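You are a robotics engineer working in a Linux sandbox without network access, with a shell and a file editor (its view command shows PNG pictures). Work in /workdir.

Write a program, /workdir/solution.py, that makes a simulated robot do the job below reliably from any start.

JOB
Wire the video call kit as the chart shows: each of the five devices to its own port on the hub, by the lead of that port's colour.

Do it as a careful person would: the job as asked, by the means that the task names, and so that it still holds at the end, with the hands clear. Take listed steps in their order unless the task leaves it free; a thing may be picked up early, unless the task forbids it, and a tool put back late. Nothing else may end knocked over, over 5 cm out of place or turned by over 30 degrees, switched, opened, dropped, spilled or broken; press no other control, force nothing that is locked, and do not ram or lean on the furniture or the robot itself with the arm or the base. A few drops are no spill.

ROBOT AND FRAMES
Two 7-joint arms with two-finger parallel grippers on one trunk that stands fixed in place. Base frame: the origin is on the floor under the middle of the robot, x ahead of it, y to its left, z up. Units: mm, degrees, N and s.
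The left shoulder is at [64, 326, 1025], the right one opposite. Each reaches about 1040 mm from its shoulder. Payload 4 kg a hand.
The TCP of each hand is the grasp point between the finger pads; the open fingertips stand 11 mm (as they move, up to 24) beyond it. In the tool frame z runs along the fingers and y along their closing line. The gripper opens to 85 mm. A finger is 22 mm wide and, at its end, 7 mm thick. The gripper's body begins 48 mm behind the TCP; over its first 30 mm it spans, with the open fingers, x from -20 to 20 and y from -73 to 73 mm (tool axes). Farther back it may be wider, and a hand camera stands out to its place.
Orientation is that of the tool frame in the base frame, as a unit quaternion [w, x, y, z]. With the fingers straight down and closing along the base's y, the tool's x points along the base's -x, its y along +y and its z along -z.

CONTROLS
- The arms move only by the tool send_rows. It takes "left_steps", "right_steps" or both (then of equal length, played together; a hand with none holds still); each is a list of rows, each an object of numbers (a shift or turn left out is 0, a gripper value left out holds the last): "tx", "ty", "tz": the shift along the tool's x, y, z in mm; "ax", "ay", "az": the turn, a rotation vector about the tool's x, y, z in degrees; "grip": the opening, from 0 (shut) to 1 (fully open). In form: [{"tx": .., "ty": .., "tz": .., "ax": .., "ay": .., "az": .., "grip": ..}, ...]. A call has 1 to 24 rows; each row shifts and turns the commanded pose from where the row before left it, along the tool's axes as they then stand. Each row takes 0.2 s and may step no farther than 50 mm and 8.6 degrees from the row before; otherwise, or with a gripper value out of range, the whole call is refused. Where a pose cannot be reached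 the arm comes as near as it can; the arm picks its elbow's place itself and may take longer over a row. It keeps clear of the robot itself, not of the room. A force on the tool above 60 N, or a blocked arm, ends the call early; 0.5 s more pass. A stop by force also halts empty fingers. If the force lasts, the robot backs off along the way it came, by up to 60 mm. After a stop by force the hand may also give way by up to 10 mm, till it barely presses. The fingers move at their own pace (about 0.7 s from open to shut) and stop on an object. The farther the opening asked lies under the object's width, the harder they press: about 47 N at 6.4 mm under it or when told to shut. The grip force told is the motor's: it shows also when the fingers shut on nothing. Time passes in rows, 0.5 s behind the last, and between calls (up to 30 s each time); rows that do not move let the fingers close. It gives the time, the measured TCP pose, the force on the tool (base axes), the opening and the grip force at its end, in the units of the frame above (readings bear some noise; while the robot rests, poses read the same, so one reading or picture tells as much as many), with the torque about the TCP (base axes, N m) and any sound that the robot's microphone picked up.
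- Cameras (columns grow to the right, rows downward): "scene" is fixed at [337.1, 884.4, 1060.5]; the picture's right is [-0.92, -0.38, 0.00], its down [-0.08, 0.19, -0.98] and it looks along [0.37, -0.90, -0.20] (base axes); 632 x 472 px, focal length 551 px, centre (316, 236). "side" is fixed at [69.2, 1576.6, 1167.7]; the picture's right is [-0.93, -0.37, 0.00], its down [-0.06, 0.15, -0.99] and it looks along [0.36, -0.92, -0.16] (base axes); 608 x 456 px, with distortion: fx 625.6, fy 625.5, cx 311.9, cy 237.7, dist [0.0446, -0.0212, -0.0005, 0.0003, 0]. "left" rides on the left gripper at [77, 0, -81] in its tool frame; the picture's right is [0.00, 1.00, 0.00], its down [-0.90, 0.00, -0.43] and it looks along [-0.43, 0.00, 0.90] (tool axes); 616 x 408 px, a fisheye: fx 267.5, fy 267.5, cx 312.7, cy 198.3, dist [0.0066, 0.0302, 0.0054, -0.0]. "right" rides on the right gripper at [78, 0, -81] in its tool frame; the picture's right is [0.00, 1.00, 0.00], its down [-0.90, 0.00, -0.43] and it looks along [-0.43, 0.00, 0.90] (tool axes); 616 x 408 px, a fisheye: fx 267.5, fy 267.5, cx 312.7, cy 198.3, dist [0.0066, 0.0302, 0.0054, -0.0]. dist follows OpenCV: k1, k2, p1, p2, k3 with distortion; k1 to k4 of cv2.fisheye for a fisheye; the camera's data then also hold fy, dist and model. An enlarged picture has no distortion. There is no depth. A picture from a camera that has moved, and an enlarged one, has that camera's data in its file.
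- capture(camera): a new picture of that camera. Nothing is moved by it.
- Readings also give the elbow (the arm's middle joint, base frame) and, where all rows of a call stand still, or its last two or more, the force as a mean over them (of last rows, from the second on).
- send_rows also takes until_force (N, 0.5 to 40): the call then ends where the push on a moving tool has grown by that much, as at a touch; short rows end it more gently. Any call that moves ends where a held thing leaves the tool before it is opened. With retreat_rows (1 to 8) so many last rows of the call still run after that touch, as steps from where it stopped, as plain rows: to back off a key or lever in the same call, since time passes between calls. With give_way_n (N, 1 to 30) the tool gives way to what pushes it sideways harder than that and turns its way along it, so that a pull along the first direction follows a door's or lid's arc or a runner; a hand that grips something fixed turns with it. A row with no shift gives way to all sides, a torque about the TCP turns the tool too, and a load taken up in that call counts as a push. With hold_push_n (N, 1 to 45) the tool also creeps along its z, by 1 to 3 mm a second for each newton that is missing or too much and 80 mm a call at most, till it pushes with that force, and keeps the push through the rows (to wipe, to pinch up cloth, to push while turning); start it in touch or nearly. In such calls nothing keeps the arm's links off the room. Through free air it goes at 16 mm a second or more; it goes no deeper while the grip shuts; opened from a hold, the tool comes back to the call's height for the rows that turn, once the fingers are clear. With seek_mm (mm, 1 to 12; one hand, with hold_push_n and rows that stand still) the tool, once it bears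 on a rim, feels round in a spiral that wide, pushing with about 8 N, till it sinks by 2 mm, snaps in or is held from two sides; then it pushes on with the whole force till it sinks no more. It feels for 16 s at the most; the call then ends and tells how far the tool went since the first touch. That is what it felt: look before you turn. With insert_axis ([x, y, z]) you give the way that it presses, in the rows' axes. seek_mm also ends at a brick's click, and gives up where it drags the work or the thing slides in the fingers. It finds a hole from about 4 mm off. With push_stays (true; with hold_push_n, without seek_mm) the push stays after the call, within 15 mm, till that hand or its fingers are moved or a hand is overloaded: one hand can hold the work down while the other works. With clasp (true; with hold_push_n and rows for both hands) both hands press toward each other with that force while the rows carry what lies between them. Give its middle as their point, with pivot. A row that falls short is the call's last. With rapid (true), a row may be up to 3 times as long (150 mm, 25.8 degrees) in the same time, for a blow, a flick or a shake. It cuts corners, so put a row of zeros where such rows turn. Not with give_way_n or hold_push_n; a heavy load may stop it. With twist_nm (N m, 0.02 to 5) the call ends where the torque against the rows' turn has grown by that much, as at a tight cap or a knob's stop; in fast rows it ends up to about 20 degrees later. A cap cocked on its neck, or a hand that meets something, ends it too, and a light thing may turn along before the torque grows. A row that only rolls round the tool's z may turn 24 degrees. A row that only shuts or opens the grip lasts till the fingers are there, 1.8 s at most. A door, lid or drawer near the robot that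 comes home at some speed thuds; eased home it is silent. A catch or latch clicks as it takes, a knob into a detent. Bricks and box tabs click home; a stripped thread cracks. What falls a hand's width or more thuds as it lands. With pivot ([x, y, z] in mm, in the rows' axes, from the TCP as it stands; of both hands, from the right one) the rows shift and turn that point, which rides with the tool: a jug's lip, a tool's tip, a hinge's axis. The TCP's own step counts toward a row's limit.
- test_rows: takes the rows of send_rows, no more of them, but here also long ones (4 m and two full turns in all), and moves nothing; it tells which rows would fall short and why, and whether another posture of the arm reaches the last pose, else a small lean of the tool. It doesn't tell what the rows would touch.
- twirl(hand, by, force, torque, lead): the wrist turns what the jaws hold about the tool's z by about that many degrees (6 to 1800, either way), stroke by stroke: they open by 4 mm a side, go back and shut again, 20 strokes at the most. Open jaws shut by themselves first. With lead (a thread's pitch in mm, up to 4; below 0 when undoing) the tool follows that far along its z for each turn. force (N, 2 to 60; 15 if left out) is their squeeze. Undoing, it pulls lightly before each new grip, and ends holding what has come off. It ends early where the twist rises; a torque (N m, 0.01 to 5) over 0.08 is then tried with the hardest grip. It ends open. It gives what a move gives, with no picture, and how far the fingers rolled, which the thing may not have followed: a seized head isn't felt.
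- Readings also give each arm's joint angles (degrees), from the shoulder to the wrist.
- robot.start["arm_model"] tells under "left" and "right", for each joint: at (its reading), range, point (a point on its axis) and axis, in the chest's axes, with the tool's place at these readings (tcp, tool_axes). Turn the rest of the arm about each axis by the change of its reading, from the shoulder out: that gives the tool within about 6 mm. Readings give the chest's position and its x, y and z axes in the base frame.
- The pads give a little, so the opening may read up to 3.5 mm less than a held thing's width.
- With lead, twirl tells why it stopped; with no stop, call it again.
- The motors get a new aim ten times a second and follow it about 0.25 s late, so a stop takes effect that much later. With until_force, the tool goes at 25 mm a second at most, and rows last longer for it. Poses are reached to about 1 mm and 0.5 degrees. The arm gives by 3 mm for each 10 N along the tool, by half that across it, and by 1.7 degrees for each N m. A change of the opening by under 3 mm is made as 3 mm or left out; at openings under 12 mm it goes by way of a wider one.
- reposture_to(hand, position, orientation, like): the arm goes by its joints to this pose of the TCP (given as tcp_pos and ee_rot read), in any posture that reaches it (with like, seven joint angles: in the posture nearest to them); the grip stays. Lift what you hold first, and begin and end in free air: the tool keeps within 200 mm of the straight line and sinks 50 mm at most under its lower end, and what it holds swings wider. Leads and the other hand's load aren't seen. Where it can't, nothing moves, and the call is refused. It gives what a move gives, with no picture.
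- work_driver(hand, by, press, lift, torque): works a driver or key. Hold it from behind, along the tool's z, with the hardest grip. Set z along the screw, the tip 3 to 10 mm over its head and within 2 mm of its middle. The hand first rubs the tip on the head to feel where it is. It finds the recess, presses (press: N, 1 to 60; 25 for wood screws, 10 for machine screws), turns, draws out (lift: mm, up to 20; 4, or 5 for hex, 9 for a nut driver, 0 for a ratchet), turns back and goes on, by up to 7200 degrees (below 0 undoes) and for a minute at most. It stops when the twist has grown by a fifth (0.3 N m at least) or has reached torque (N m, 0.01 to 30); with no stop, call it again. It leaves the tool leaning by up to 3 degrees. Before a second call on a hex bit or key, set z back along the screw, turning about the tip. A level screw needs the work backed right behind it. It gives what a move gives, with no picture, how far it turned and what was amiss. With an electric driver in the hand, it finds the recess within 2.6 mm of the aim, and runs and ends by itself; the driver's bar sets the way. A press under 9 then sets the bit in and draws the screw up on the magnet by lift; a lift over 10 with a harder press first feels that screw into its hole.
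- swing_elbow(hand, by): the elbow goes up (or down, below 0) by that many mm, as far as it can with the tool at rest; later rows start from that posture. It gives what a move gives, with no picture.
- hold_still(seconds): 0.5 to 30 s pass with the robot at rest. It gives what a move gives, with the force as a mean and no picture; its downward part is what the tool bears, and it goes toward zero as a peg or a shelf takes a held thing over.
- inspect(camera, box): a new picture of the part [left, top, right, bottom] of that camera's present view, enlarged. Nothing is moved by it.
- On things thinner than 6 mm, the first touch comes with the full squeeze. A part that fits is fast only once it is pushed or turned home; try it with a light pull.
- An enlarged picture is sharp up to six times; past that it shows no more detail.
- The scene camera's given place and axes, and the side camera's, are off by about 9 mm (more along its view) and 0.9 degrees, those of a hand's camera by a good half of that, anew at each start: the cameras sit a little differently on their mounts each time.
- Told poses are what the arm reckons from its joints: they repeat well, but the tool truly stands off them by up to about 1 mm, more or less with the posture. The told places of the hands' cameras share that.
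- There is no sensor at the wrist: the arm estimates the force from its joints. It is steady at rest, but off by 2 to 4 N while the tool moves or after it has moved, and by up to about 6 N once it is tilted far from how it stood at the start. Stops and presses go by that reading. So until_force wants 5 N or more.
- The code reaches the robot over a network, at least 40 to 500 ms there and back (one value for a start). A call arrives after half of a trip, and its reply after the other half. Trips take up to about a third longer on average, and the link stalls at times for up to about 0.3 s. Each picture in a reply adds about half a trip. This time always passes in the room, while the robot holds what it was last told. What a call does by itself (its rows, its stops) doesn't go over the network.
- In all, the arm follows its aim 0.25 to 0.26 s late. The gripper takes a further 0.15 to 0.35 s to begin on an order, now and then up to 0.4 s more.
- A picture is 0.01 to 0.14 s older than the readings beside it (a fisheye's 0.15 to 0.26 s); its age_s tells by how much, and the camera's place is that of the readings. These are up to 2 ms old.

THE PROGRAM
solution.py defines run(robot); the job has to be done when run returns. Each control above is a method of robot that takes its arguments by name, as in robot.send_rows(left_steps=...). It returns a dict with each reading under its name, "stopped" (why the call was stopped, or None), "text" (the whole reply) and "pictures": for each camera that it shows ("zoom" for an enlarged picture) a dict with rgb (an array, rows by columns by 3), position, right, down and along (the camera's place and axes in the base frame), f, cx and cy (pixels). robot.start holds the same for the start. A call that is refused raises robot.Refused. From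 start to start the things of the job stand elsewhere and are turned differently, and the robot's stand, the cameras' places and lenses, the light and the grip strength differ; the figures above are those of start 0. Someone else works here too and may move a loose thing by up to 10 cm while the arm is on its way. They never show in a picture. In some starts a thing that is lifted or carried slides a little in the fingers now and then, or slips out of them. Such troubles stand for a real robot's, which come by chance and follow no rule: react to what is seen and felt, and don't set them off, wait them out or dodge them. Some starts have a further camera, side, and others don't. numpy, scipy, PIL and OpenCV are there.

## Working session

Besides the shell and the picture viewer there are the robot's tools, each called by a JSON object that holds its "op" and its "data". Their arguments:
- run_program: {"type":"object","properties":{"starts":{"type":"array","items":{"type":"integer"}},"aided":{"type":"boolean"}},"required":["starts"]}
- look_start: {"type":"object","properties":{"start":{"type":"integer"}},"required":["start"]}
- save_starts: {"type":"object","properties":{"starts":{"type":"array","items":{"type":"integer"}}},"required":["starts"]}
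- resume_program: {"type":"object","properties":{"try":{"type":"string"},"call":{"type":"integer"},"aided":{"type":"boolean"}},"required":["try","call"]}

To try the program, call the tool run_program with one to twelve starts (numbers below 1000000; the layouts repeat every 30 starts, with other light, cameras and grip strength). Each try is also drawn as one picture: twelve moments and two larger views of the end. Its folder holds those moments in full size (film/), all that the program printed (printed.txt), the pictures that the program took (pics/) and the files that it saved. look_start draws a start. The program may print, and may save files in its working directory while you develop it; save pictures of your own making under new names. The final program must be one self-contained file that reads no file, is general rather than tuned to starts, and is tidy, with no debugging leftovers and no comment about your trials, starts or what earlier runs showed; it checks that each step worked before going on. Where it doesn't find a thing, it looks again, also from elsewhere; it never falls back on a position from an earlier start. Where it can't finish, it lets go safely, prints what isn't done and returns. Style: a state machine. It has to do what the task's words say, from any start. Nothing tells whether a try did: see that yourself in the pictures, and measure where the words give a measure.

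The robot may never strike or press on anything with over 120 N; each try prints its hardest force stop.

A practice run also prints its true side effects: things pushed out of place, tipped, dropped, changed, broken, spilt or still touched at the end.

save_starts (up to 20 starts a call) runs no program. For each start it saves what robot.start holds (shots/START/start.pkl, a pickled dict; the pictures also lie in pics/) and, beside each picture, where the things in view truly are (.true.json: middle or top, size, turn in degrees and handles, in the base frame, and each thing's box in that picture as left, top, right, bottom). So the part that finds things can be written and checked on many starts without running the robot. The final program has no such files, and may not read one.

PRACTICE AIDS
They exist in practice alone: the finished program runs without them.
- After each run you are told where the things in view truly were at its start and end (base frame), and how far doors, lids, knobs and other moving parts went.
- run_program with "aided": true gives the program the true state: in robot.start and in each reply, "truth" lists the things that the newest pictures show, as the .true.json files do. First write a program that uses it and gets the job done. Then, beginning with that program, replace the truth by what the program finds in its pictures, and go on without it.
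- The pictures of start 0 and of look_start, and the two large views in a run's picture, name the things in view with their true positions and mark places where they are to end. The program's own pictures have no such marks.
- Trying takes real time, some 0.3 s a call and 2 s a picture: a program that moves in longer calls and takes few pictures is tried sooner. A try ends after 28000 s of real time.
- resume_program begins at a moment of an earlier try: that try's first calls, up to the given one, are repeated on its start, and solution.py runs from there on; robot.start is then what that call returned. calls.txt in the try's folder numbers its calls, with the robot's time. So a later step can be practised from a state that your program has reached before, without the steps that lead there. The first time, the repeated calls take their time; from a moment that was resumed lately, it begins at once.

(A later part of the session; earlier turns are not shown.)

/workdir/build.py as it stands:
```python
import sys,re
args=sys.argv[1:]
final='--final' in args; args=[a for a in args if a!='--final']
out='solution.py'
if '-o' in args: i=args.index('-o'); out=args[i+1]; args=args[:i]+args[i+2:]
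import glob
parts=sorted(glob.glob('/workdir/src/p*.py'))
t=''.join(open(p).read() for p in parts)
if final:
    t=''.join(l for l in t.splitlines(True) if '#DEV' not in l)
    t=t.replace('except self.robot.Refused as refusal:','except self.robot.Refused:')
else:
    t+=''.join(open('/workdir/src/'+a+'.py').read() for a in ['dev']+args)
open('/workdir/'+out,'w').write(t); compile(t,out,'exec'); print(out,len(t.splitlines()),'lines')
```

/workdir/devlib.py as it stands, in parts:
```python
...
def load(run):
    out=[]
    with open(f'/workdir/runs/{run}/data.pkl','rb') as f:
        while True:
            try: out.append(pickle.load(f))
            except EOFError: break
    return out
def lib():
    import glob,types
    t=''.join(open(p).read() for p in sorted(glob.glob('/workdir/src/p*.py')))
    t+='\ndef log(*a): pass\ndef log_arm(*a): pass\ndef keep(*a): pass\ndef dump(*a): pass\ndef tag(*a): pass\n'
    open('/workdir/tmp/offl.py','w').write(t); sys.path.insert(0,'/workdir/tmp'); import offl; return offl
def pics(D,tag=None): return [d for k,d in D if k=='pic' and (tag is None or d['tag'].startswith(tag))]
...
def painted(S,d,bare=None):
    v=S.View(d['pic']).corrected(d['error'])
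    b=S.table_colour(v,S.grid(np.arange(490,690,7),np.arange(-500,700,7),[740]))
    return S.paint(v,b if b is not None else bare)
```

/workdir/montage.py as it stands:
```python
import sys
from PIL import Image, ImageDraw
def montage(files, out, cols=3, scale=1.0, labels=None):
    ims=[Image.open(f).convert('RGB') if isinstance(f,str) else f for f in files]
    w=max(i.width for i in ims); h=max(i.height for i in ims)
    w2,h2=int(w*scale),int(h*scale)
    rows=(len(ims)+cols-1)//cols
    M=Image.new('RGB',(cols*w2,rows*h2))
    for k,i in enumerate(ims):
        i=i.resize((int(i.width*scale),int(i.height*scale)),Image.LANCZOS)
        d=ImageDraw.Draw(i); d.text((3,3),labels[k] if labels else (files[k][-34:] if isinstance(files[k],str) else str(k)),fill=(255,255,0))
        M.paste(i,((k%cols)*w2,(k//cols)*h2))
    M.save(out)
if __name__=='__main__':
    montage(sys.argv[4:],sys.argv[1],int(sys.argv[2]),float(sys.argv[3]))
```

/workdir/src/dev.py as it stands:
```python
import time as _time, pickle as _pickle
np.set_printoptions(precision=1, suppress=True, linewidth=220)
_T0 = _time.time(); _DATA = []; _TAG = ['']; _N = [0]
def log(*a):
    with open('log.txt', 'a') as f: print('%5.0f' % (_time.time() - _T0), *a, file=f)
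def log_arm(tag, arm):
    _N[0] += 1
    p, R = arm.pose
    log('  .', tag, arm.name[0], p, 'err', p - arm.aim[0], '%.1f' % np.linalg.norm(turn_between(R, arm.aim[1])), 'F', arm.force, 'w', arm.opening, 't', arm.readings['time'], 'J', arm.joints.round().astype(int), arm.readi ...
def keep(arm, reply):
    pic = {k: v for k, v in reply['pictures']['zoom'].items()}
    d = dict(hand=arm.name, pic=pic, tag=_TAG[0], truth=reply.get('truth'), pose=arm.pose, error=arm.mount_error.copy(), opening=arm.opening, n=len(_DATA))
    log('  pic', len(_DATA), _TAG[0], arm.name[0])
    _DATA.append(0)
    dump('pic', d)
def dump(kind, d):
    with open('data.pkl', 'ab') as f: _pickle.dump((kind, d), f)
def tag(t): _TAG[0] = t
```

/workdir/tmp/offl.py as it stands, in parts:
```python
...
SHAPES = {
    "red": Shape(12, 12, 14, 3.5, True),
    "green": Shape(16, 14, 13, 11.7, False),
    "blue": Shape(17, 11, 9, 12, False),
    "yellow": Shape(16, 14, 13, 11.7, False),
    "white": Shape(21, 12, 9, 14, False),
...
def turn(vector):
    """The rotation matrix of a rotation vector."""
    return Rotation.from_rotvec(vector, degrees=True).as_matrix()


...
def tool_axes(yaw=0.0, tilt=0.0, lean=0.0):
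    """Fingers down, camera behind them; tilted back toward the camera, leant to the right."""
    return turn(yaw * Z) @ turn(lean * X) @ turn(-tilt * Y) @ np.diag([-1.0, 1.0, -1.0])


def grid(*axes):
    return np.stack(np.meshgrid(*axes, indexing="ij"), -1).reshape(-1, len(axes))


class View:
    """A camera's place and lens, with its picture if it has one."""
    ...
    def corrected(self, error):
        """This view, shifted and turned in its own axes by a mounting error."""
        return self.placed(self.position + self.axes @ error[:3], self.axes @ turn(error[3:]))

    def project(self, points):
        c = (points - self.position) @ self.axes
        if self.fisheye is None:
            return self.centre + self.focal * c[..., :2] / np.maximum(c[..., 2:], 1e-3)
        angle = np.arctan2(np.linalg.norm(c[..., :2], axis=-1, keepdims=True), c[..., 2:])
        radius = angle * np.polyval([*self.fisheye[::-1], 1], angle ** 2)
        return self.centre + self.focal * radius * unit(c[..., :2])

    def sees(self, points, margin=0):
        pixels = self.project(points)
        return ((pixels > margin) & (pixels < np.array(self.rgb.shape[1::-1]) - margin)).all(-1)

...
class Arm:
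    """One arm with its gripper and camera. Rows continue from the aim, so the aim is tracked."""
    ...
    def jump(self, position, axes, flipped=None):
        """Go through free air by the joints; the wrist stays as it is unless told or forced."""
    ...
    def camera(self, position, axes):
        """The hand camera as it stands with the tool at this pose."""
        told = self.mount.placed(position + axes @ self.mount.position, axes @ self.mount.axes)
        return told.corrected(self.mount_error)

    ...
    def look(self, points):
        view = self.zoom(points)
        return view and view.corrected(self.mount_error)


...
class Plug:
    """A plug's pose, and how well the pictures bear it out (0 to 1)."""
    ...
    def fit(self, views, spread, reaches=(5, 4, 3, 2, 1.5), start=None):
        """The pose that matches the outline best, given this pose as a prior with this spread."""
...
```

```bash
cd /workdir; cat > tmp/cal3.py <<'E'
from devlib import *
import glob
S=lib(); np.set_printoptions(precision=2,floatmode='fixed',sign=' ')
cal=pickle.load(open('tmp/cal2.pkl','rb'))
for run in sorted(glob.glob('runs/012*')):
    D=load(run[5:]); kit=[d for k,d in D if k=='kit'][0]; T=[d for k,d in D if k=='truth'][0]
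    for i,h in enumerate(('left','right')):
        # reference from true plug places
        obs=[]
        for d in pics(D,'survey')+pics(D,'close'):
            if d['hand']!=h: continue
            v=painted(S,d)
            for t in T:
                col=t['name'].split()[0]; sh=S.SHAPES[col]; R=S.turn((t['yaw']+90)*S.Z)
                if col=='white' or t['tilt']!=90 or t['foot_top_z'][0]>740: continue
                p=S.Plug(col,np.array([*t['centre'][:2],740+sh.height/2])-R[:,0]*(sh.nose-10)/2,R)
                if not v.sees(p.position,50): continue
                q=p.fit([v],(5,5,.1,.5,.5,3))
                if q.score>0.85: obs.append((S.View(d['pic']),p.position,v.project(q.position)))
        f=lambda e:np.concatenate([(v.corrected(e).project(P)-u)*np.linalg.norm(P-v.position)/v.focal for v,P,u in obs])
        r=S.least_squares(f,kit['errors'][i],loss='soft_l1')
        print(run[9:],h[0],'ba',kit['errors'][i],'%.2f'%np.sqrt(np.mean(f(kit['errors'][i])**2)),'pads',cal[run][h]-kit['errors'][i],'%.2f'%np.sqrt(np.mean(f(cal[run][h])**2)),'true',r.x-kit['errors'][i],'%.2f'%np.std(r.fun))
E
./py tmp/cal3.py
```

```text
start127 l ba [-3.25 -1.46 -9.59  0.45  0.26 -0.31] 1.40 pads [ 0.21 -2.14  0.09 -0.72 -0.19  0.14] 2.28 true [ 1.38 -2.38  2.15 -0.19 -0.17  0.06] 0.46
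start127 r ba [ 2.31 -4.88 -1.61 -0.32  0.16 -0.11] 0.89 pads [-0.32  1.47  0.80  0.01  0.06  0.06] 1.54 true [ 0.81  5.35  2.27  1.11 -0.23  0.32] 0.18
start158 l ba [-4.20 -2.18  9.85 -0.26 -0.48  0.35] 1.22 pads [-1.01 -1.31 -1.15 -0.26  0.25  0.04] 1.27 true [ 1.26 -3.28 -2.07 -0.51 -0.29 -0.08] 0.33
start158 r ba [-4.42  3.45 10.32  0.00 -0.13  0.30] 2.33 pads [ 0.91 -0.34 -2.10 -0.04 -0.20  0.12] 2.08 true [ 1.80  3.14  1.70  0.82 -0.04  0.17] 0.77
start189 l ba [-6.03 -1.05  4.30  0.58 -0.03  0.22] 0.99 pads [-0.58 -0.74 -0.94 -0.15  0.16 -0.02] 0.99 true [ 0.86  0.82 -0.12  0.27 -0.07 -0.13] 0.65
start189 r ba [-3.95 -3.70 -4.56  0.39  0.32  0.75] 0.78 pads [ 1.21 -0.06 -0.93  0.00 -0.22  0.05] 0.88 true [-2.24  1.68  1.01  0.31  0.42 -0.04] 0.43
start220 l ba [ 2.24  7.16  1.23  0.35  0.08 -0.04] 0.78 pads [ 0.73 -0.95  0.11  0.17 -0.29  0.08] 1.07 true [ 0.84  0.28  0.80  0.25 -0.22  0.24] 0.29
start220 r ba [ 6.85  2.62 -1.68 -0.15 -0.41 -0.09] 0.84 pads [-0.40  2.96  1.09  1.01 -0.23  0.33] 2.63 true [-2.04  2.29  2.67  0.47  0.35  0.24] 0.32
start251 l ba [-1.82 -5.15  2.87  0.25 -0.34 -0.13] 0.86 pads [ 0.72  0.07  0.07 -0.00 -0.14  0.05] 0.72 true [ 0.95  0.92  1.61  0.17 -0.17 -0.00] 0.46
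start251 r ba [ 0.16  3.59  0.90  0.01 -0.25  0.21] 1.27 pads [ 0.29  1.28  1.30  0.24 -0.00 -0.09] 1.14 true [-0.44  3.61  2.57  0.63  0.14  0.05] 0.79
start282 l ba [-5.69  0.42 -3.13 -0.29  0.28  0.51] 0.63 pads [ 0.43 -1.02  0.20 -0.20 -0.07  0.01] 0.67 true [ 0.45 -0.60 -0.29 -0.06 -0.05 -0.05] 0.56
start282 r ba [-2.44  1.30 -3.72  0.17  0.32  0.34] 0.98 pads [ 0.94  0.72  0.51  0.16 -0.14 -0.02] 0.63 true [ 0.62  2.07  1.78  0.37 -0.07  0.00] 0.40
start313 l ba [-4.63  0.81  0.04 -0.71  0.13 -0.01] 1.13 pads [ 0.44  1.14  0.18  0.22 -0.11 -0.10] 1.21 true [ 1.03 -1.28  1.63 -0.15 -0.22  0.08] 0.52
start313 r ba [-0.39  3.46  2.68  0.05 -0.09  0.14] 0.99 pads [ 0.10  0.21  1.15  0.03  0.01  0.03] 0.97 true [-1.26  2.76  2.08  0.46  0.22  0.14] 0.41
start34 l ba [-2.75  0.49 -1.14  0.76 -0.09 -0.43] 0.64 pads [ 1.27 -0.38  0.27 -0.09 -0.26  0.01] 0.51 true [ 1.42 -0.49  0.77 -0.05 -0.24 -0.12] 0.41
start34 r ba [-1.48  0.81 -1.58  0.43 -0.74 -0.35] 1.31 pads [-1.09  2.34  0.79  0.46  0.23  0.05] 1.71 true [-2.30 -2.00 -0.35 -0.60  0.31  0.21] 0.01
start65 l ba [-0.06 -0.52  3.23  0.58  0.30  0.05] 1.03 pads [-1.58 -0.46 -2.25 -0.04  0.38 -0.39] 1.88 true [-0.53 -0.88  1.35  0.07  0.06  0.08] 0.51
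start65 r ba [-2.80 -0.33 -8.98 -0.33  0.22  0.33] 0.98 pads [ 0.35 -2.36 -0.69 -0.41 -0.06  0.02] 1.01 true [ 1.76  0.22  0.93  0.28 -0.24 -0.03] 0.31
start96 l ba [-3.55 -4.36  4.24 -0.08  0.56 -0.10] 1.39 pads [ 2.21 -1.88 -0.77 -0.37 -0.35  0.09] 1.27 true [ 2.71  0.77  0.39  0.34 -0.29  0.03] 0.57
start96 r ba [ 5.42 -3.47  2.65 -0.52 -0.14 -0.32] 2.21 pads [ 0.66  3.12 -0.28  0.61 -0.06 -0.05] 1.14 true [-0.44  6.35  1.06  1.15  0.11 -0.02] 0.72
```

```bash
cd /workdir; df -h . | tail -1; du -sh runs/012_start34/*; ls runs/012_start34/pics | head -8; rm -f runs/011*/data.pkl; cat > src/x_side.py <<'E'

def run(robot):
    arms = [Arm(robot, n, robot.start) for n in ("left", "right")]
    left, right = arms
    left.mount_error = np.array([-4,-0.34,-7.88,-0.42,0.07,0.53]); right.mount_error = np.array([0.76,6.79,1.88,-0.01,0.52,-0.41])
    def park(a): a.jump(np.array([450., 480 * a.side, 1050]), tool_axes(0, 15), a.side < 0)
    park(right); park(left)
    for a, y, yaw in ((left, 660, -90), (right, -560, 90)):
        for tilt in (45, 35, 25):
            R = tool_axes(yaw, tilt)
            if a.jump(np.array([695., y, 880]) - a.camera(np.zeros(3), R).position, R):
                a.look(grid([620, 800], [y - a.side * 220], [740, 900])); break
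        park(a)
E
python3 - <<'E'
p='/workdir/src/dev.py'; t=open(p).read()
t=t.replace("for k, v in reply['pictures']['zoom'].items()}","for k, v in reply['pictures']['zoom'].items() if k != 'rgb'}")
open(p,'w').write(t)
p='/workdir/devlib.py'; t=open(p).read()
t=t.replace("    return out\n","""    import glob
    files=sorted(glob.glob(f'/workdir/runs/{run}/pics/*zoom*.png'),key=lambda f:int(os.path.basename(f).split('_')[0]))
    for d,f in zip([d for k,d in out if k=='pic'],files):
        d['file']=f
        if 'rgb' not in d['pic']: d['pic']=Lazy(d['pic'],f)
    return out
class Lazy(dict):
    def __init__(s,d,f): super().__init__(d); s.f=f
    def __missing__(s,k):
        if k!='rgb': raise KeyError(k)
        return np.array(Image.open(s.f).convert('RGB'))
    def get(s,k,d=None): return s[k] if k=='rgb' else super().get(k,d)
""",1)
open(p,'w').write(t)
E
python3 build.py x_side
```

```text
/dev/vda        252G  2.8G   79G   4% /
4.0K	runs/012_start34/calls.txt
51M	runs/012_start34/data.pkl
2.7M	runs/012_start34/film
1.4M	runs/012_start34/film.png
12K	runs/012_start34/log.txt
24M	runs/012_start34/pics
0	runs/012_start34/printed.txt
24K	runs/012_start34/solution.py
000_left.json
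000_left.png
000_right.json
000_right.png
000_scene.json
000_scene.png
000_side.json
000_side.png
solution.py 672 lines
```

{"op": "run_program", "data": {"starts": [0], "aided": true}}

```text
start 0: the program ran to its end; ended at 35 s after 6 calls; force stops 0; side effects: none; picture: runs/014_start0/film.png
truly, at the start (base frame, mm): blue lead middle [642.0, 183.0, 742.0]; blue plug middle [645.0, 305.0, 745.0], turned -7.0 degrees; blue plug middle [689.0, 299.0, 745.0], turned -8.0 degrees; yellow lead middle [606.0, -246.0, 744.0]; yellow plug middle [540.0, -161.0, 747.0], turned 28.0 degrees; yellow plug middle [577.0, -143.0, 747.0], turned 24.0 degrees; green lead middle [547.0, -9.0, 743.0]; green plug middle [568.0, 108.0, 747.0], turned -21.0 degrees; green plug middle [609.0, 93.0, 747.0], turned -21.0 degrees; red lead middle [543.0, 193.0, 743.0]; red plug middle [551.0, 314.0, 746.0], turned -6.0 degrees; red plug middle [595.0, 309.0, 746.0], turned -6.0 degrees; white lead middle [652.0, -173.0, 743.0]; white plug middle [641.0, -6.0, 746.0], turned -6.0 degrees; white plug middle [682.0, -24.0, 746.0], turned 0.0 degrees
truly, at the end (base frame, mm): blue lead middle [642.0, 183.0, 742.0]; blue plug middle [645.0, 305.0, 745.0], turned -7.0 degrees; blue plug middle [689.0, 299.0, 745.0], turned -8.0 degrees; yellow lead middle [606.0, -246.0, 744.0]; yellow plug middle [540.0, -161.0, 747.0], turned 28.0 degrees; yellow plug middle [577.0, -143.0, 747.0], turned 24.0 degrees; green lead middle [547.0, -9.0, 743.0]; green plug middle [568.0, 108.0, 747.0], turned -21.0 degrees; green plug middle [609.0, 93.0, 747.0], turned -21.0 degrees; red lead middle [543.0, 193.0, 743.0]; red plug middle [551.0, 314.0, 746.0],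 turned -6.0 degrees; red plug middle [595.0, 309.0, 746.0], turned -6.0 degrees; white lead middle [652.0, -173.0, 743.0]; white plug middle [641.0, -6.0, 746.0], turned -6.0 degrees; white plug middle [682.0, -24.0, 746.0], turned 0.0 degrees
```

```bash
cd /workdir; ./py - <<'E'
from devlib import *
S=lib(); ims=[]
for d in pics(load('014_start0')):
    v=S.View(d['pic']).corrected(d['error']); im=Image.fromarray((255*(v.rgb/255)**.6).astype(np.uint8)); dr=ImageDraw.Draw(im); print(v.position)
    for y in ((449,317) if d['hand']=='left' else (-335,-91)):
        for x in (705,730):
            a=[tuple(v.project(np.array([x,y,z]))) for z in range(740,901,20)]; dr.line(a,fill='cyan' if x==705 else 'magenta')
            for q in a: dr.line([q[0]-3,q[1],q[0]+3,q[1]],fill='cyan')
    ims.append(im.rotate(180))
montage(ims,'tmp/m1.png',2,1)
E
```

```text
[ 695.4 -561.   879.3]
```

View /workdir/tmp/m1.png

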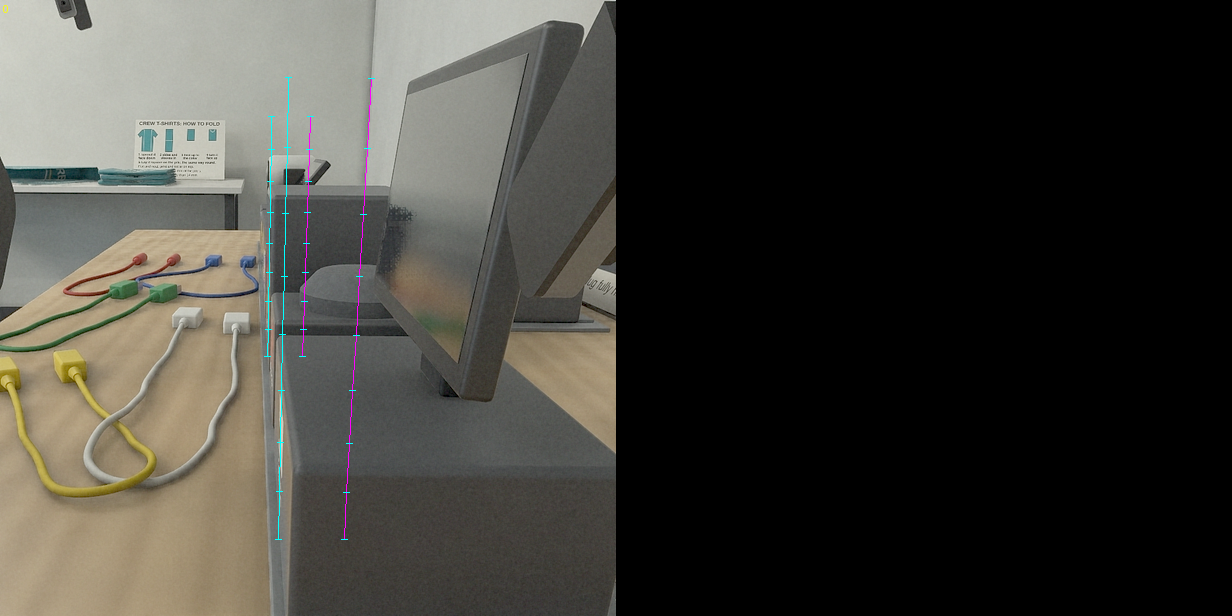

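```bash
cd /workdir && ls && ls src runs && cat build.py src/dev.py src/p1_base.py
```

```text
ba0.py
build.py
devlib.py
geo0.py
kin0.py
kin1.py
lastlog.sh
lib0.py
lib1.py
meas0.py
montage.py
pics
ports0.py
py
runs
shots
solution.py
src
start0
tmp
runs:
003_start0
004_start0
005_start0
006_start0
006_start6
007_start0
008_start0
009_start0
010_start1
011_start0
011_start1
011_start2
011_start3
012_start127
012_start158
012_start189
012_start220
012_start251
012_start282
012_start313
012_start34
012_start65
012_start96
013_start0
014_start0

src:
dev.py
p1_base.py
p2_kit.py
p3_vision.py
x_collect.py
x_seek.py
x_side.py
import sys,re
args=sys.argv[1:]
final='--final' in args; args=[a for a in args if a!='--final']
out='solution.py'
if '-o' in args: i=args.index('-o'); out=args[i+1]; args=args[:i]+args[i+2:]
import glob
parts=sorted(glob.glob('/workdir/src/p*.py'))
t=''.join(open(p).read() for p in parts)
if final:
    t=''.join(l for l in t.splitlines(True) if '#DEV' not in l)
    t=t.replace('except self.robot.Refused as refusal:','except self.robot.Refused:')
else:
    t+=''.join(open('/workdir/src/'+a+'.py').read() for a in ['dev']+args)
open('/workdir/'+out,'w').write(t); compile(t,out,'exec'); print(out,len(t.splitlines()),'lines')
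import time as _time, pickle as _pickle
np.set_printoptions(precision=1, suppress=True, linewidth=220)
_T0 = _time.time(); _DATA = []; _TAG = ['']; _N = [0]
def log(*a):
    with open('log.txt', 'a') as f: print('%5.0f' % (_time.time() - _T0), *a, file=f)
def log_arm(tag, arm):
    _N[0] += 1
    p, R = arm.pose
    log('  .', tag, arm.name[0], p, 'err', p - arm.aim[0], '%.1f' % np.linalg.norm(turn_between(R, arm.aim[1])), 'F', arm.force, 'w', arm.opening, 't', arm.readings['time'], 'J', arm.joints.round().astype(int), arm.readings['stopped'] or '', [l for l in arm.readings['text'].splitlines() if l.startswith('heard')] or '')
def keep(arm, reply):
    pic = {k: v for k, v in reply['pictures']['zoom'].items() if k != 'rgb'}
    d = dict(hand=arm.name, pic=pic, tag=_TAG[0], truth=reply.get('truth'), pose=arm.pose, error=arm.mount_error.copy(), opening=arm.opening, n=len(_DATA))
    log('  pic', len(_DATA), _TAG[0], arm.name[0])
    _DATA.append(0)
    dump('pic', d)
def dump(kind, d):
    with open('data.pkl', 'ab') as f: _pickle.dump((kind, d), f)
def tag(t): _TAG[0] = t
"""Wire a video call kit: every lead joins the two ports that bear its colour.

Lengths are in mm and angles in degrees, in the base frame. A plug's frame has its origin in the
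middle of the body, x toward the nose and z up. The ports stand in a row and face the robot.
"""
from collections import namedtuple
from itertools import product

import cv2
import numpy as np
from scipy.optimize import least_squares
from scipy.spatial.transform import Rotation

Shape = namedtuple("Shape", "width height nose nose_width round")
SHAPES = {
    "red": Shape(12, 12, 14, 3.5, True),
    "green": Shape(16, 14, 13, 11.7, False),
    "blue": Shape(17, 11, 9, 12, False),
    "yellow": Shape(16, 14, 13, 11.7, False),
    "white": Shape(21, 12, 9, 14, False),
}
COLOURS = list(SHAPES)
BODY, RELIEF, CORD = 30.0, 10.0, 4.0   # lengths of a plug's body and strain relief; cord diameter
FRAME = np.array([30.0, 22.0])         # the coloured frame round a port
PORT_HEIGHT = 41.8                     # of the ports over the table
FULL_OPENING = 85.0
TIP = 24.0                             # nearly shut fingertips beyond the TCP
X, Y, Z = np.eye(3)


# ---------------------------------------------------------------- geometry

def unit(v):
    return v / (np.linalg.norm(v, axis=-1, keepdims=True) + 1e-12)


def turn(vector):
    """The rotation matrix of a rotation vector."""
    return Rotation.from_rotvec(vector, degrees=True).as_matrix()


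def turn_between(a, b):
    """The rotation vector, in a's axes, that takes a to b."""
    return Rotation.from_matrix(a.T @ b).as_rotvec(degrees=True)


def wrap(angle):
    return (angle + 180) % 360 - 180


def heading(v):
    return np.degrees(np.arctan2(v[1], v[0]))


def tool_axes(yaw=0.0, tilt=0.0, lean=0.0):
    """Fingers down, camera behind them; tilted back toward the camera, leant to the right."""
    return turn(yaw * Z) @ turn(lean * X) @ turn(-tilt * Y) @ np.diag([-1.0, 1.0, -1.0])


def grid(*axes):
    return np.stack(np.meshgrid(*axes, indexing="ij"), -1).reshape(-1, len(axes))


class View:
    """A camera's place and lens, with its picture if it has one."""

    def __init__(self, data):
        self.rgb = data.get("rgb")
        self.position = np.array(data["position"], float)
        u, _, v = np.linalg.svd(np.array([data["right"], data["down"], data["along"]], float).T)
        self.axes = u @ v
        self.focal = data["f"]
        self.centre = np.array([data["cx"], data["cy"]], float)
        self.fisheye = data["dist"] if data.get("model") == "fisheye" else None

    def placed(self, position, axes):
        view = object.__new__(View)
        view.__dict__.update(self.__dict__, position=position, axes=axes)
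        return view

    def corrected(self, error):
        """This view, shifted and turned in its own axes by a mounting error."""
        return self.placed(self.position + self.axes @ error[:3], self.axes @ turn(error[3:]))

    def project(self, points):
        c = (points - self.position) @ self.axes
        if self.fisheye is None:
            return self.centre + self.focal * c[..., :2] / np.maximum(c[..., 2:], 1e-3)
        angle = np.arctan2(np.linalg.norm(c[..., :2], axis=-1, keepdims=True), c[..., 2:])
        radius = angle * np.polyval([*self.fisheye[::-1], 1], angle ** 2)
        return self.centre + self.focal * radius * unit(c[..., :2])

    def sees(self, points, margin=0):
        pixels = self.project(points)
        return ((pixels > margin) & (pixels < np.array(self.rgb.shape[1::-1]) - margin)).all(-1)

    def sample(self, image, points):
        """The image's values at a two-dimensional array of points."""
        pixels = np.clip(self.project(points) - 0.5, -9, 9999).astype(np.float32)
        return cv2.remap(image, pixels, None, cv2.INTER_LINEAR)


# ---------------------------------------------------------------- arms

class Arm:
    """One arm with its gripper and camera. Rows continue from the aim, so the aim is tracked."""

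    def __init__(self, robot, name, readings):
        self.robot, self.name, self.readings = robot, name, readings
        self.side = 1 if name == "left" else -1
        self.read_model(readings["arm_model"][name])
        self.aim = self.pose
        position, axes = self.pose
        lens = View(readings["pictures"][name])
        self.mount = lens.placed(axes.T @ (lens.position - position), axes.T @ lens.axes)
        self.mount_error = np.zeros(6)

    def read_model(self, model):
        """Link lengths and joint senses, from the arm stretched out with all joints at zero."""
        chest = np.array(self.readings["chest axes"]).T
        origin = np.array(self.readings["chest position"])
        points = np.array([*model["point"], model["tcp"]]) @ chest.T + origin
        axes = unit(np.array([*model["axis"], *model["tool_axes"]]) @ chest.T)
        for i, angle in enumerate(model["at"]):
            back = turn(-angle * axes[i])
            points[i + 1:] = (points[i + 1:] - points[i]) @ back.T + points[i]
            axes[i + 1:] = axes[i + 1:] @ back.T
        self.shoulder = np.array([*points[0, :2], points[1, 2]])
        self.upper, self.fore, self.hand = np.diff(points[1::2, 2])
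        self.sense = np.ones(7)
        self.sense[::2] = np.sign(axes[:7:2, 2])
        self.zero_axes = axes[7:].T
        self.limits = np.array(model["range"]) + [4, -4]

    @property
    def pose(self):
        w, x, y, z = self.readings[self.name + "_ee_rot"]
        return (np.array(self.readings[self.name + "_tcp_pos"], float),
                Rotation.from_quat([x, y, z, w]).as_matrix())

    @property
    def joints(self):
        return np.array(self.readings[self.name + "_joint angles"])

    @property
    def flipped(self):
        return bool(self.joints[5] < 0)

    @property
    def force(self):
        return np.array(self.readings[self.name + "_ft_force"])

    @property
    def opening(self):
        return self.readings[self.name + "_grip_width"]

    def spare_reach(self, position, axes):
        wrist = position - self.hand * axes[:, 2]
        return self.upper + self.fore - np.linalg.norm(wrist - self.shoulder)

    def posture(self, position, axes, flipped, swivels=(45, 60, 30, 75)):
        """Joint angles for a pose, elbow up and out; None if it is out of reach."""
        if self.spare_reach(position, axes) < 8:
            return None
        wrist = position - self.hand * axes[:, 2] - self.shoulder
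        distance, toward = np.linalg.norm(wrist), unit(wrist)
        along = (self.upper ** 2 - self.fore ** 2 + distance ** 2) / (2 * distance)
        up = unit(Z - toward[2] * toward) * np.sqrt(max(self.upper ** 2 - along ** 2, 0))
        for swivel in swivels:
            elbow = along * toward + turn(-self.side * swivel * toward) @ up
            frame, angles = np.eye(3), []
            for link in (elbow, wrist - elbow, axes[:, 2]):
                v = frame.T @ unit(link)
                angles += [heading(v), np.degrees(np.arccos(np.clip(v[2], -1, 1)))]
                frame = frame @ turn(angles[-2] * Z) @ turn(angles[-1] * Y)
            angles.append(heading((frame.T @ axes @ self.zero_axes.T)[:, 0]))
            if flipped:
                angles[4:] = angles[4] + 180, -angles[5], angles[6] + 180
            angles = wrap(np.array(angles) * self.sense)
            if (angles > self.limits[:, 0]).all() and (angles < self.limits[:, 1]).all():
                return angles
        return None

    def arrived(self, within=4.0):
        (position, axes), (aim, aim_axes) = self.pose, self.aim
        return (np.linalg.norm(position - aim) < within
                and np.linalg.norm(turn_between(axes, aim_axes)) < within)

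    def jump(self, position, axes, flipped=None):
        """Go through free air by the joints; the wrist stays as it is unless told or forced."""
        for flip in ((self.flipped, not self.flipped) if flipped is None else (flipped,)):
            like = self.posture(position, axes, flip)
            if like is None:
                continue
            x, y, z, w = Rotation.from_matrix(axes).as_quat().tolist()
            try:
                self.readings = self.robot.reposture_to(
                    hand=self.name, position=position.tolist(), orientation=[w, x, y, z],
                    like=like.tolist())
            except self.robot.Refused as refusal:
                log("refused", self.name, position, refusal)  #DEV
                continue
            self.aim = self.pose if self.readings["stopped"] else (position, axes)
            log_arm("jump", self)  #DEV
            return not self.readings["stopped"] and self.arrived()
        return False

    def send(self, rows, **options):
        self.readings = self.robot.send_rows(**{self.name + "_steps": rows}, **options)
        if self.readings["stopped"]:
            self.aim = self.pose
        log_arm("rows %d %s" % (len(rows), options or ""), self)  #DEV
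        return not self.readings["stopped"]

    def move(self, *poses, step=40.0, opening=None, **options):
        """Move along straight lines through the poses. False if the move was stopped."""
        rows, aims = [], []
        position, axes = self.aim
        for goal, goal_axes in poses:
            shift, rotation = goal - position, turn_between(axes, goal_axes)
            count = int(max(np.linalg.norm(shift) / step, np.linalg.norm(rotation) / 8)) + 1
            for _ in range(count):
                values = (np.r_[axes.T @ shift, rotation] / count).tolist()
                rows.append(dict(zip(("tx", "ty", "tz", "ax", "ay", "az"), values)))
                position, axes = position + shift / count, axes @ turn(rotation / count)
                aims.append((position, axes))
        if opening is not None:
            rows[0]["grip"] = float(opening / FULL_OPENING)
        for first in range(0, len(rows), 24):
            self.aim = aims[first:first + 24][-1]
            if not self.send(rows[first:first + 24], **options):
                return False
        return True

    def shift(self, by, **options):
        return self.move((self.aim[0] + by, self.aim[1]), **options)

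    def grip(self, opening):
        self.send([{"grip": float(opening / FULL_OPENING)}])
        return self.opening

    def rest(self, seconds=0.5):
        self.readings = self.robot.hold_still(seconds=seconds)

    def camera(self, position, axes):
        """The hand camera as it stands with the tool at this pose."""
        told = self.mount.placed(position + axes @ self.mount.position, axes @ self.mount.axes)
        return told.corrected(self.mount_error)

    def facing(self, target, axes, distance, pitch=0.0):
        """The TCP's place from which the camera sees the target so far ahead of its middle."""
        camera = self.camera(np.zeros(3), axes)
        return target - distance * camera.axes @ turn(-pitch * X)[:, 2] - camera.position

    def zoom(self, points):
        """An enlarged picture of the points, with the camera's place as told; None if unseen."""
        pixels = self.camera(*self.pose).project(points)
        size = self.mount.rgb.shape[1::-1]
        low, high = np.clip(pixels.min(0), 0, size), np.clip(pixels.max(0), 0, size)
        if min(high - low) < 12:
            return None
        box = [int(v) for v in (*low, *np.ceil(high))]
        reply = self.robot.inspect(camera=self.name, box=box)
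        keep(self, reply)  #DEV
        return View(reply["pictures"]["zoom"])

    def look(self, points):
        view = self.zoom(points)
        return view and view.corrected(self.mount_error)
```

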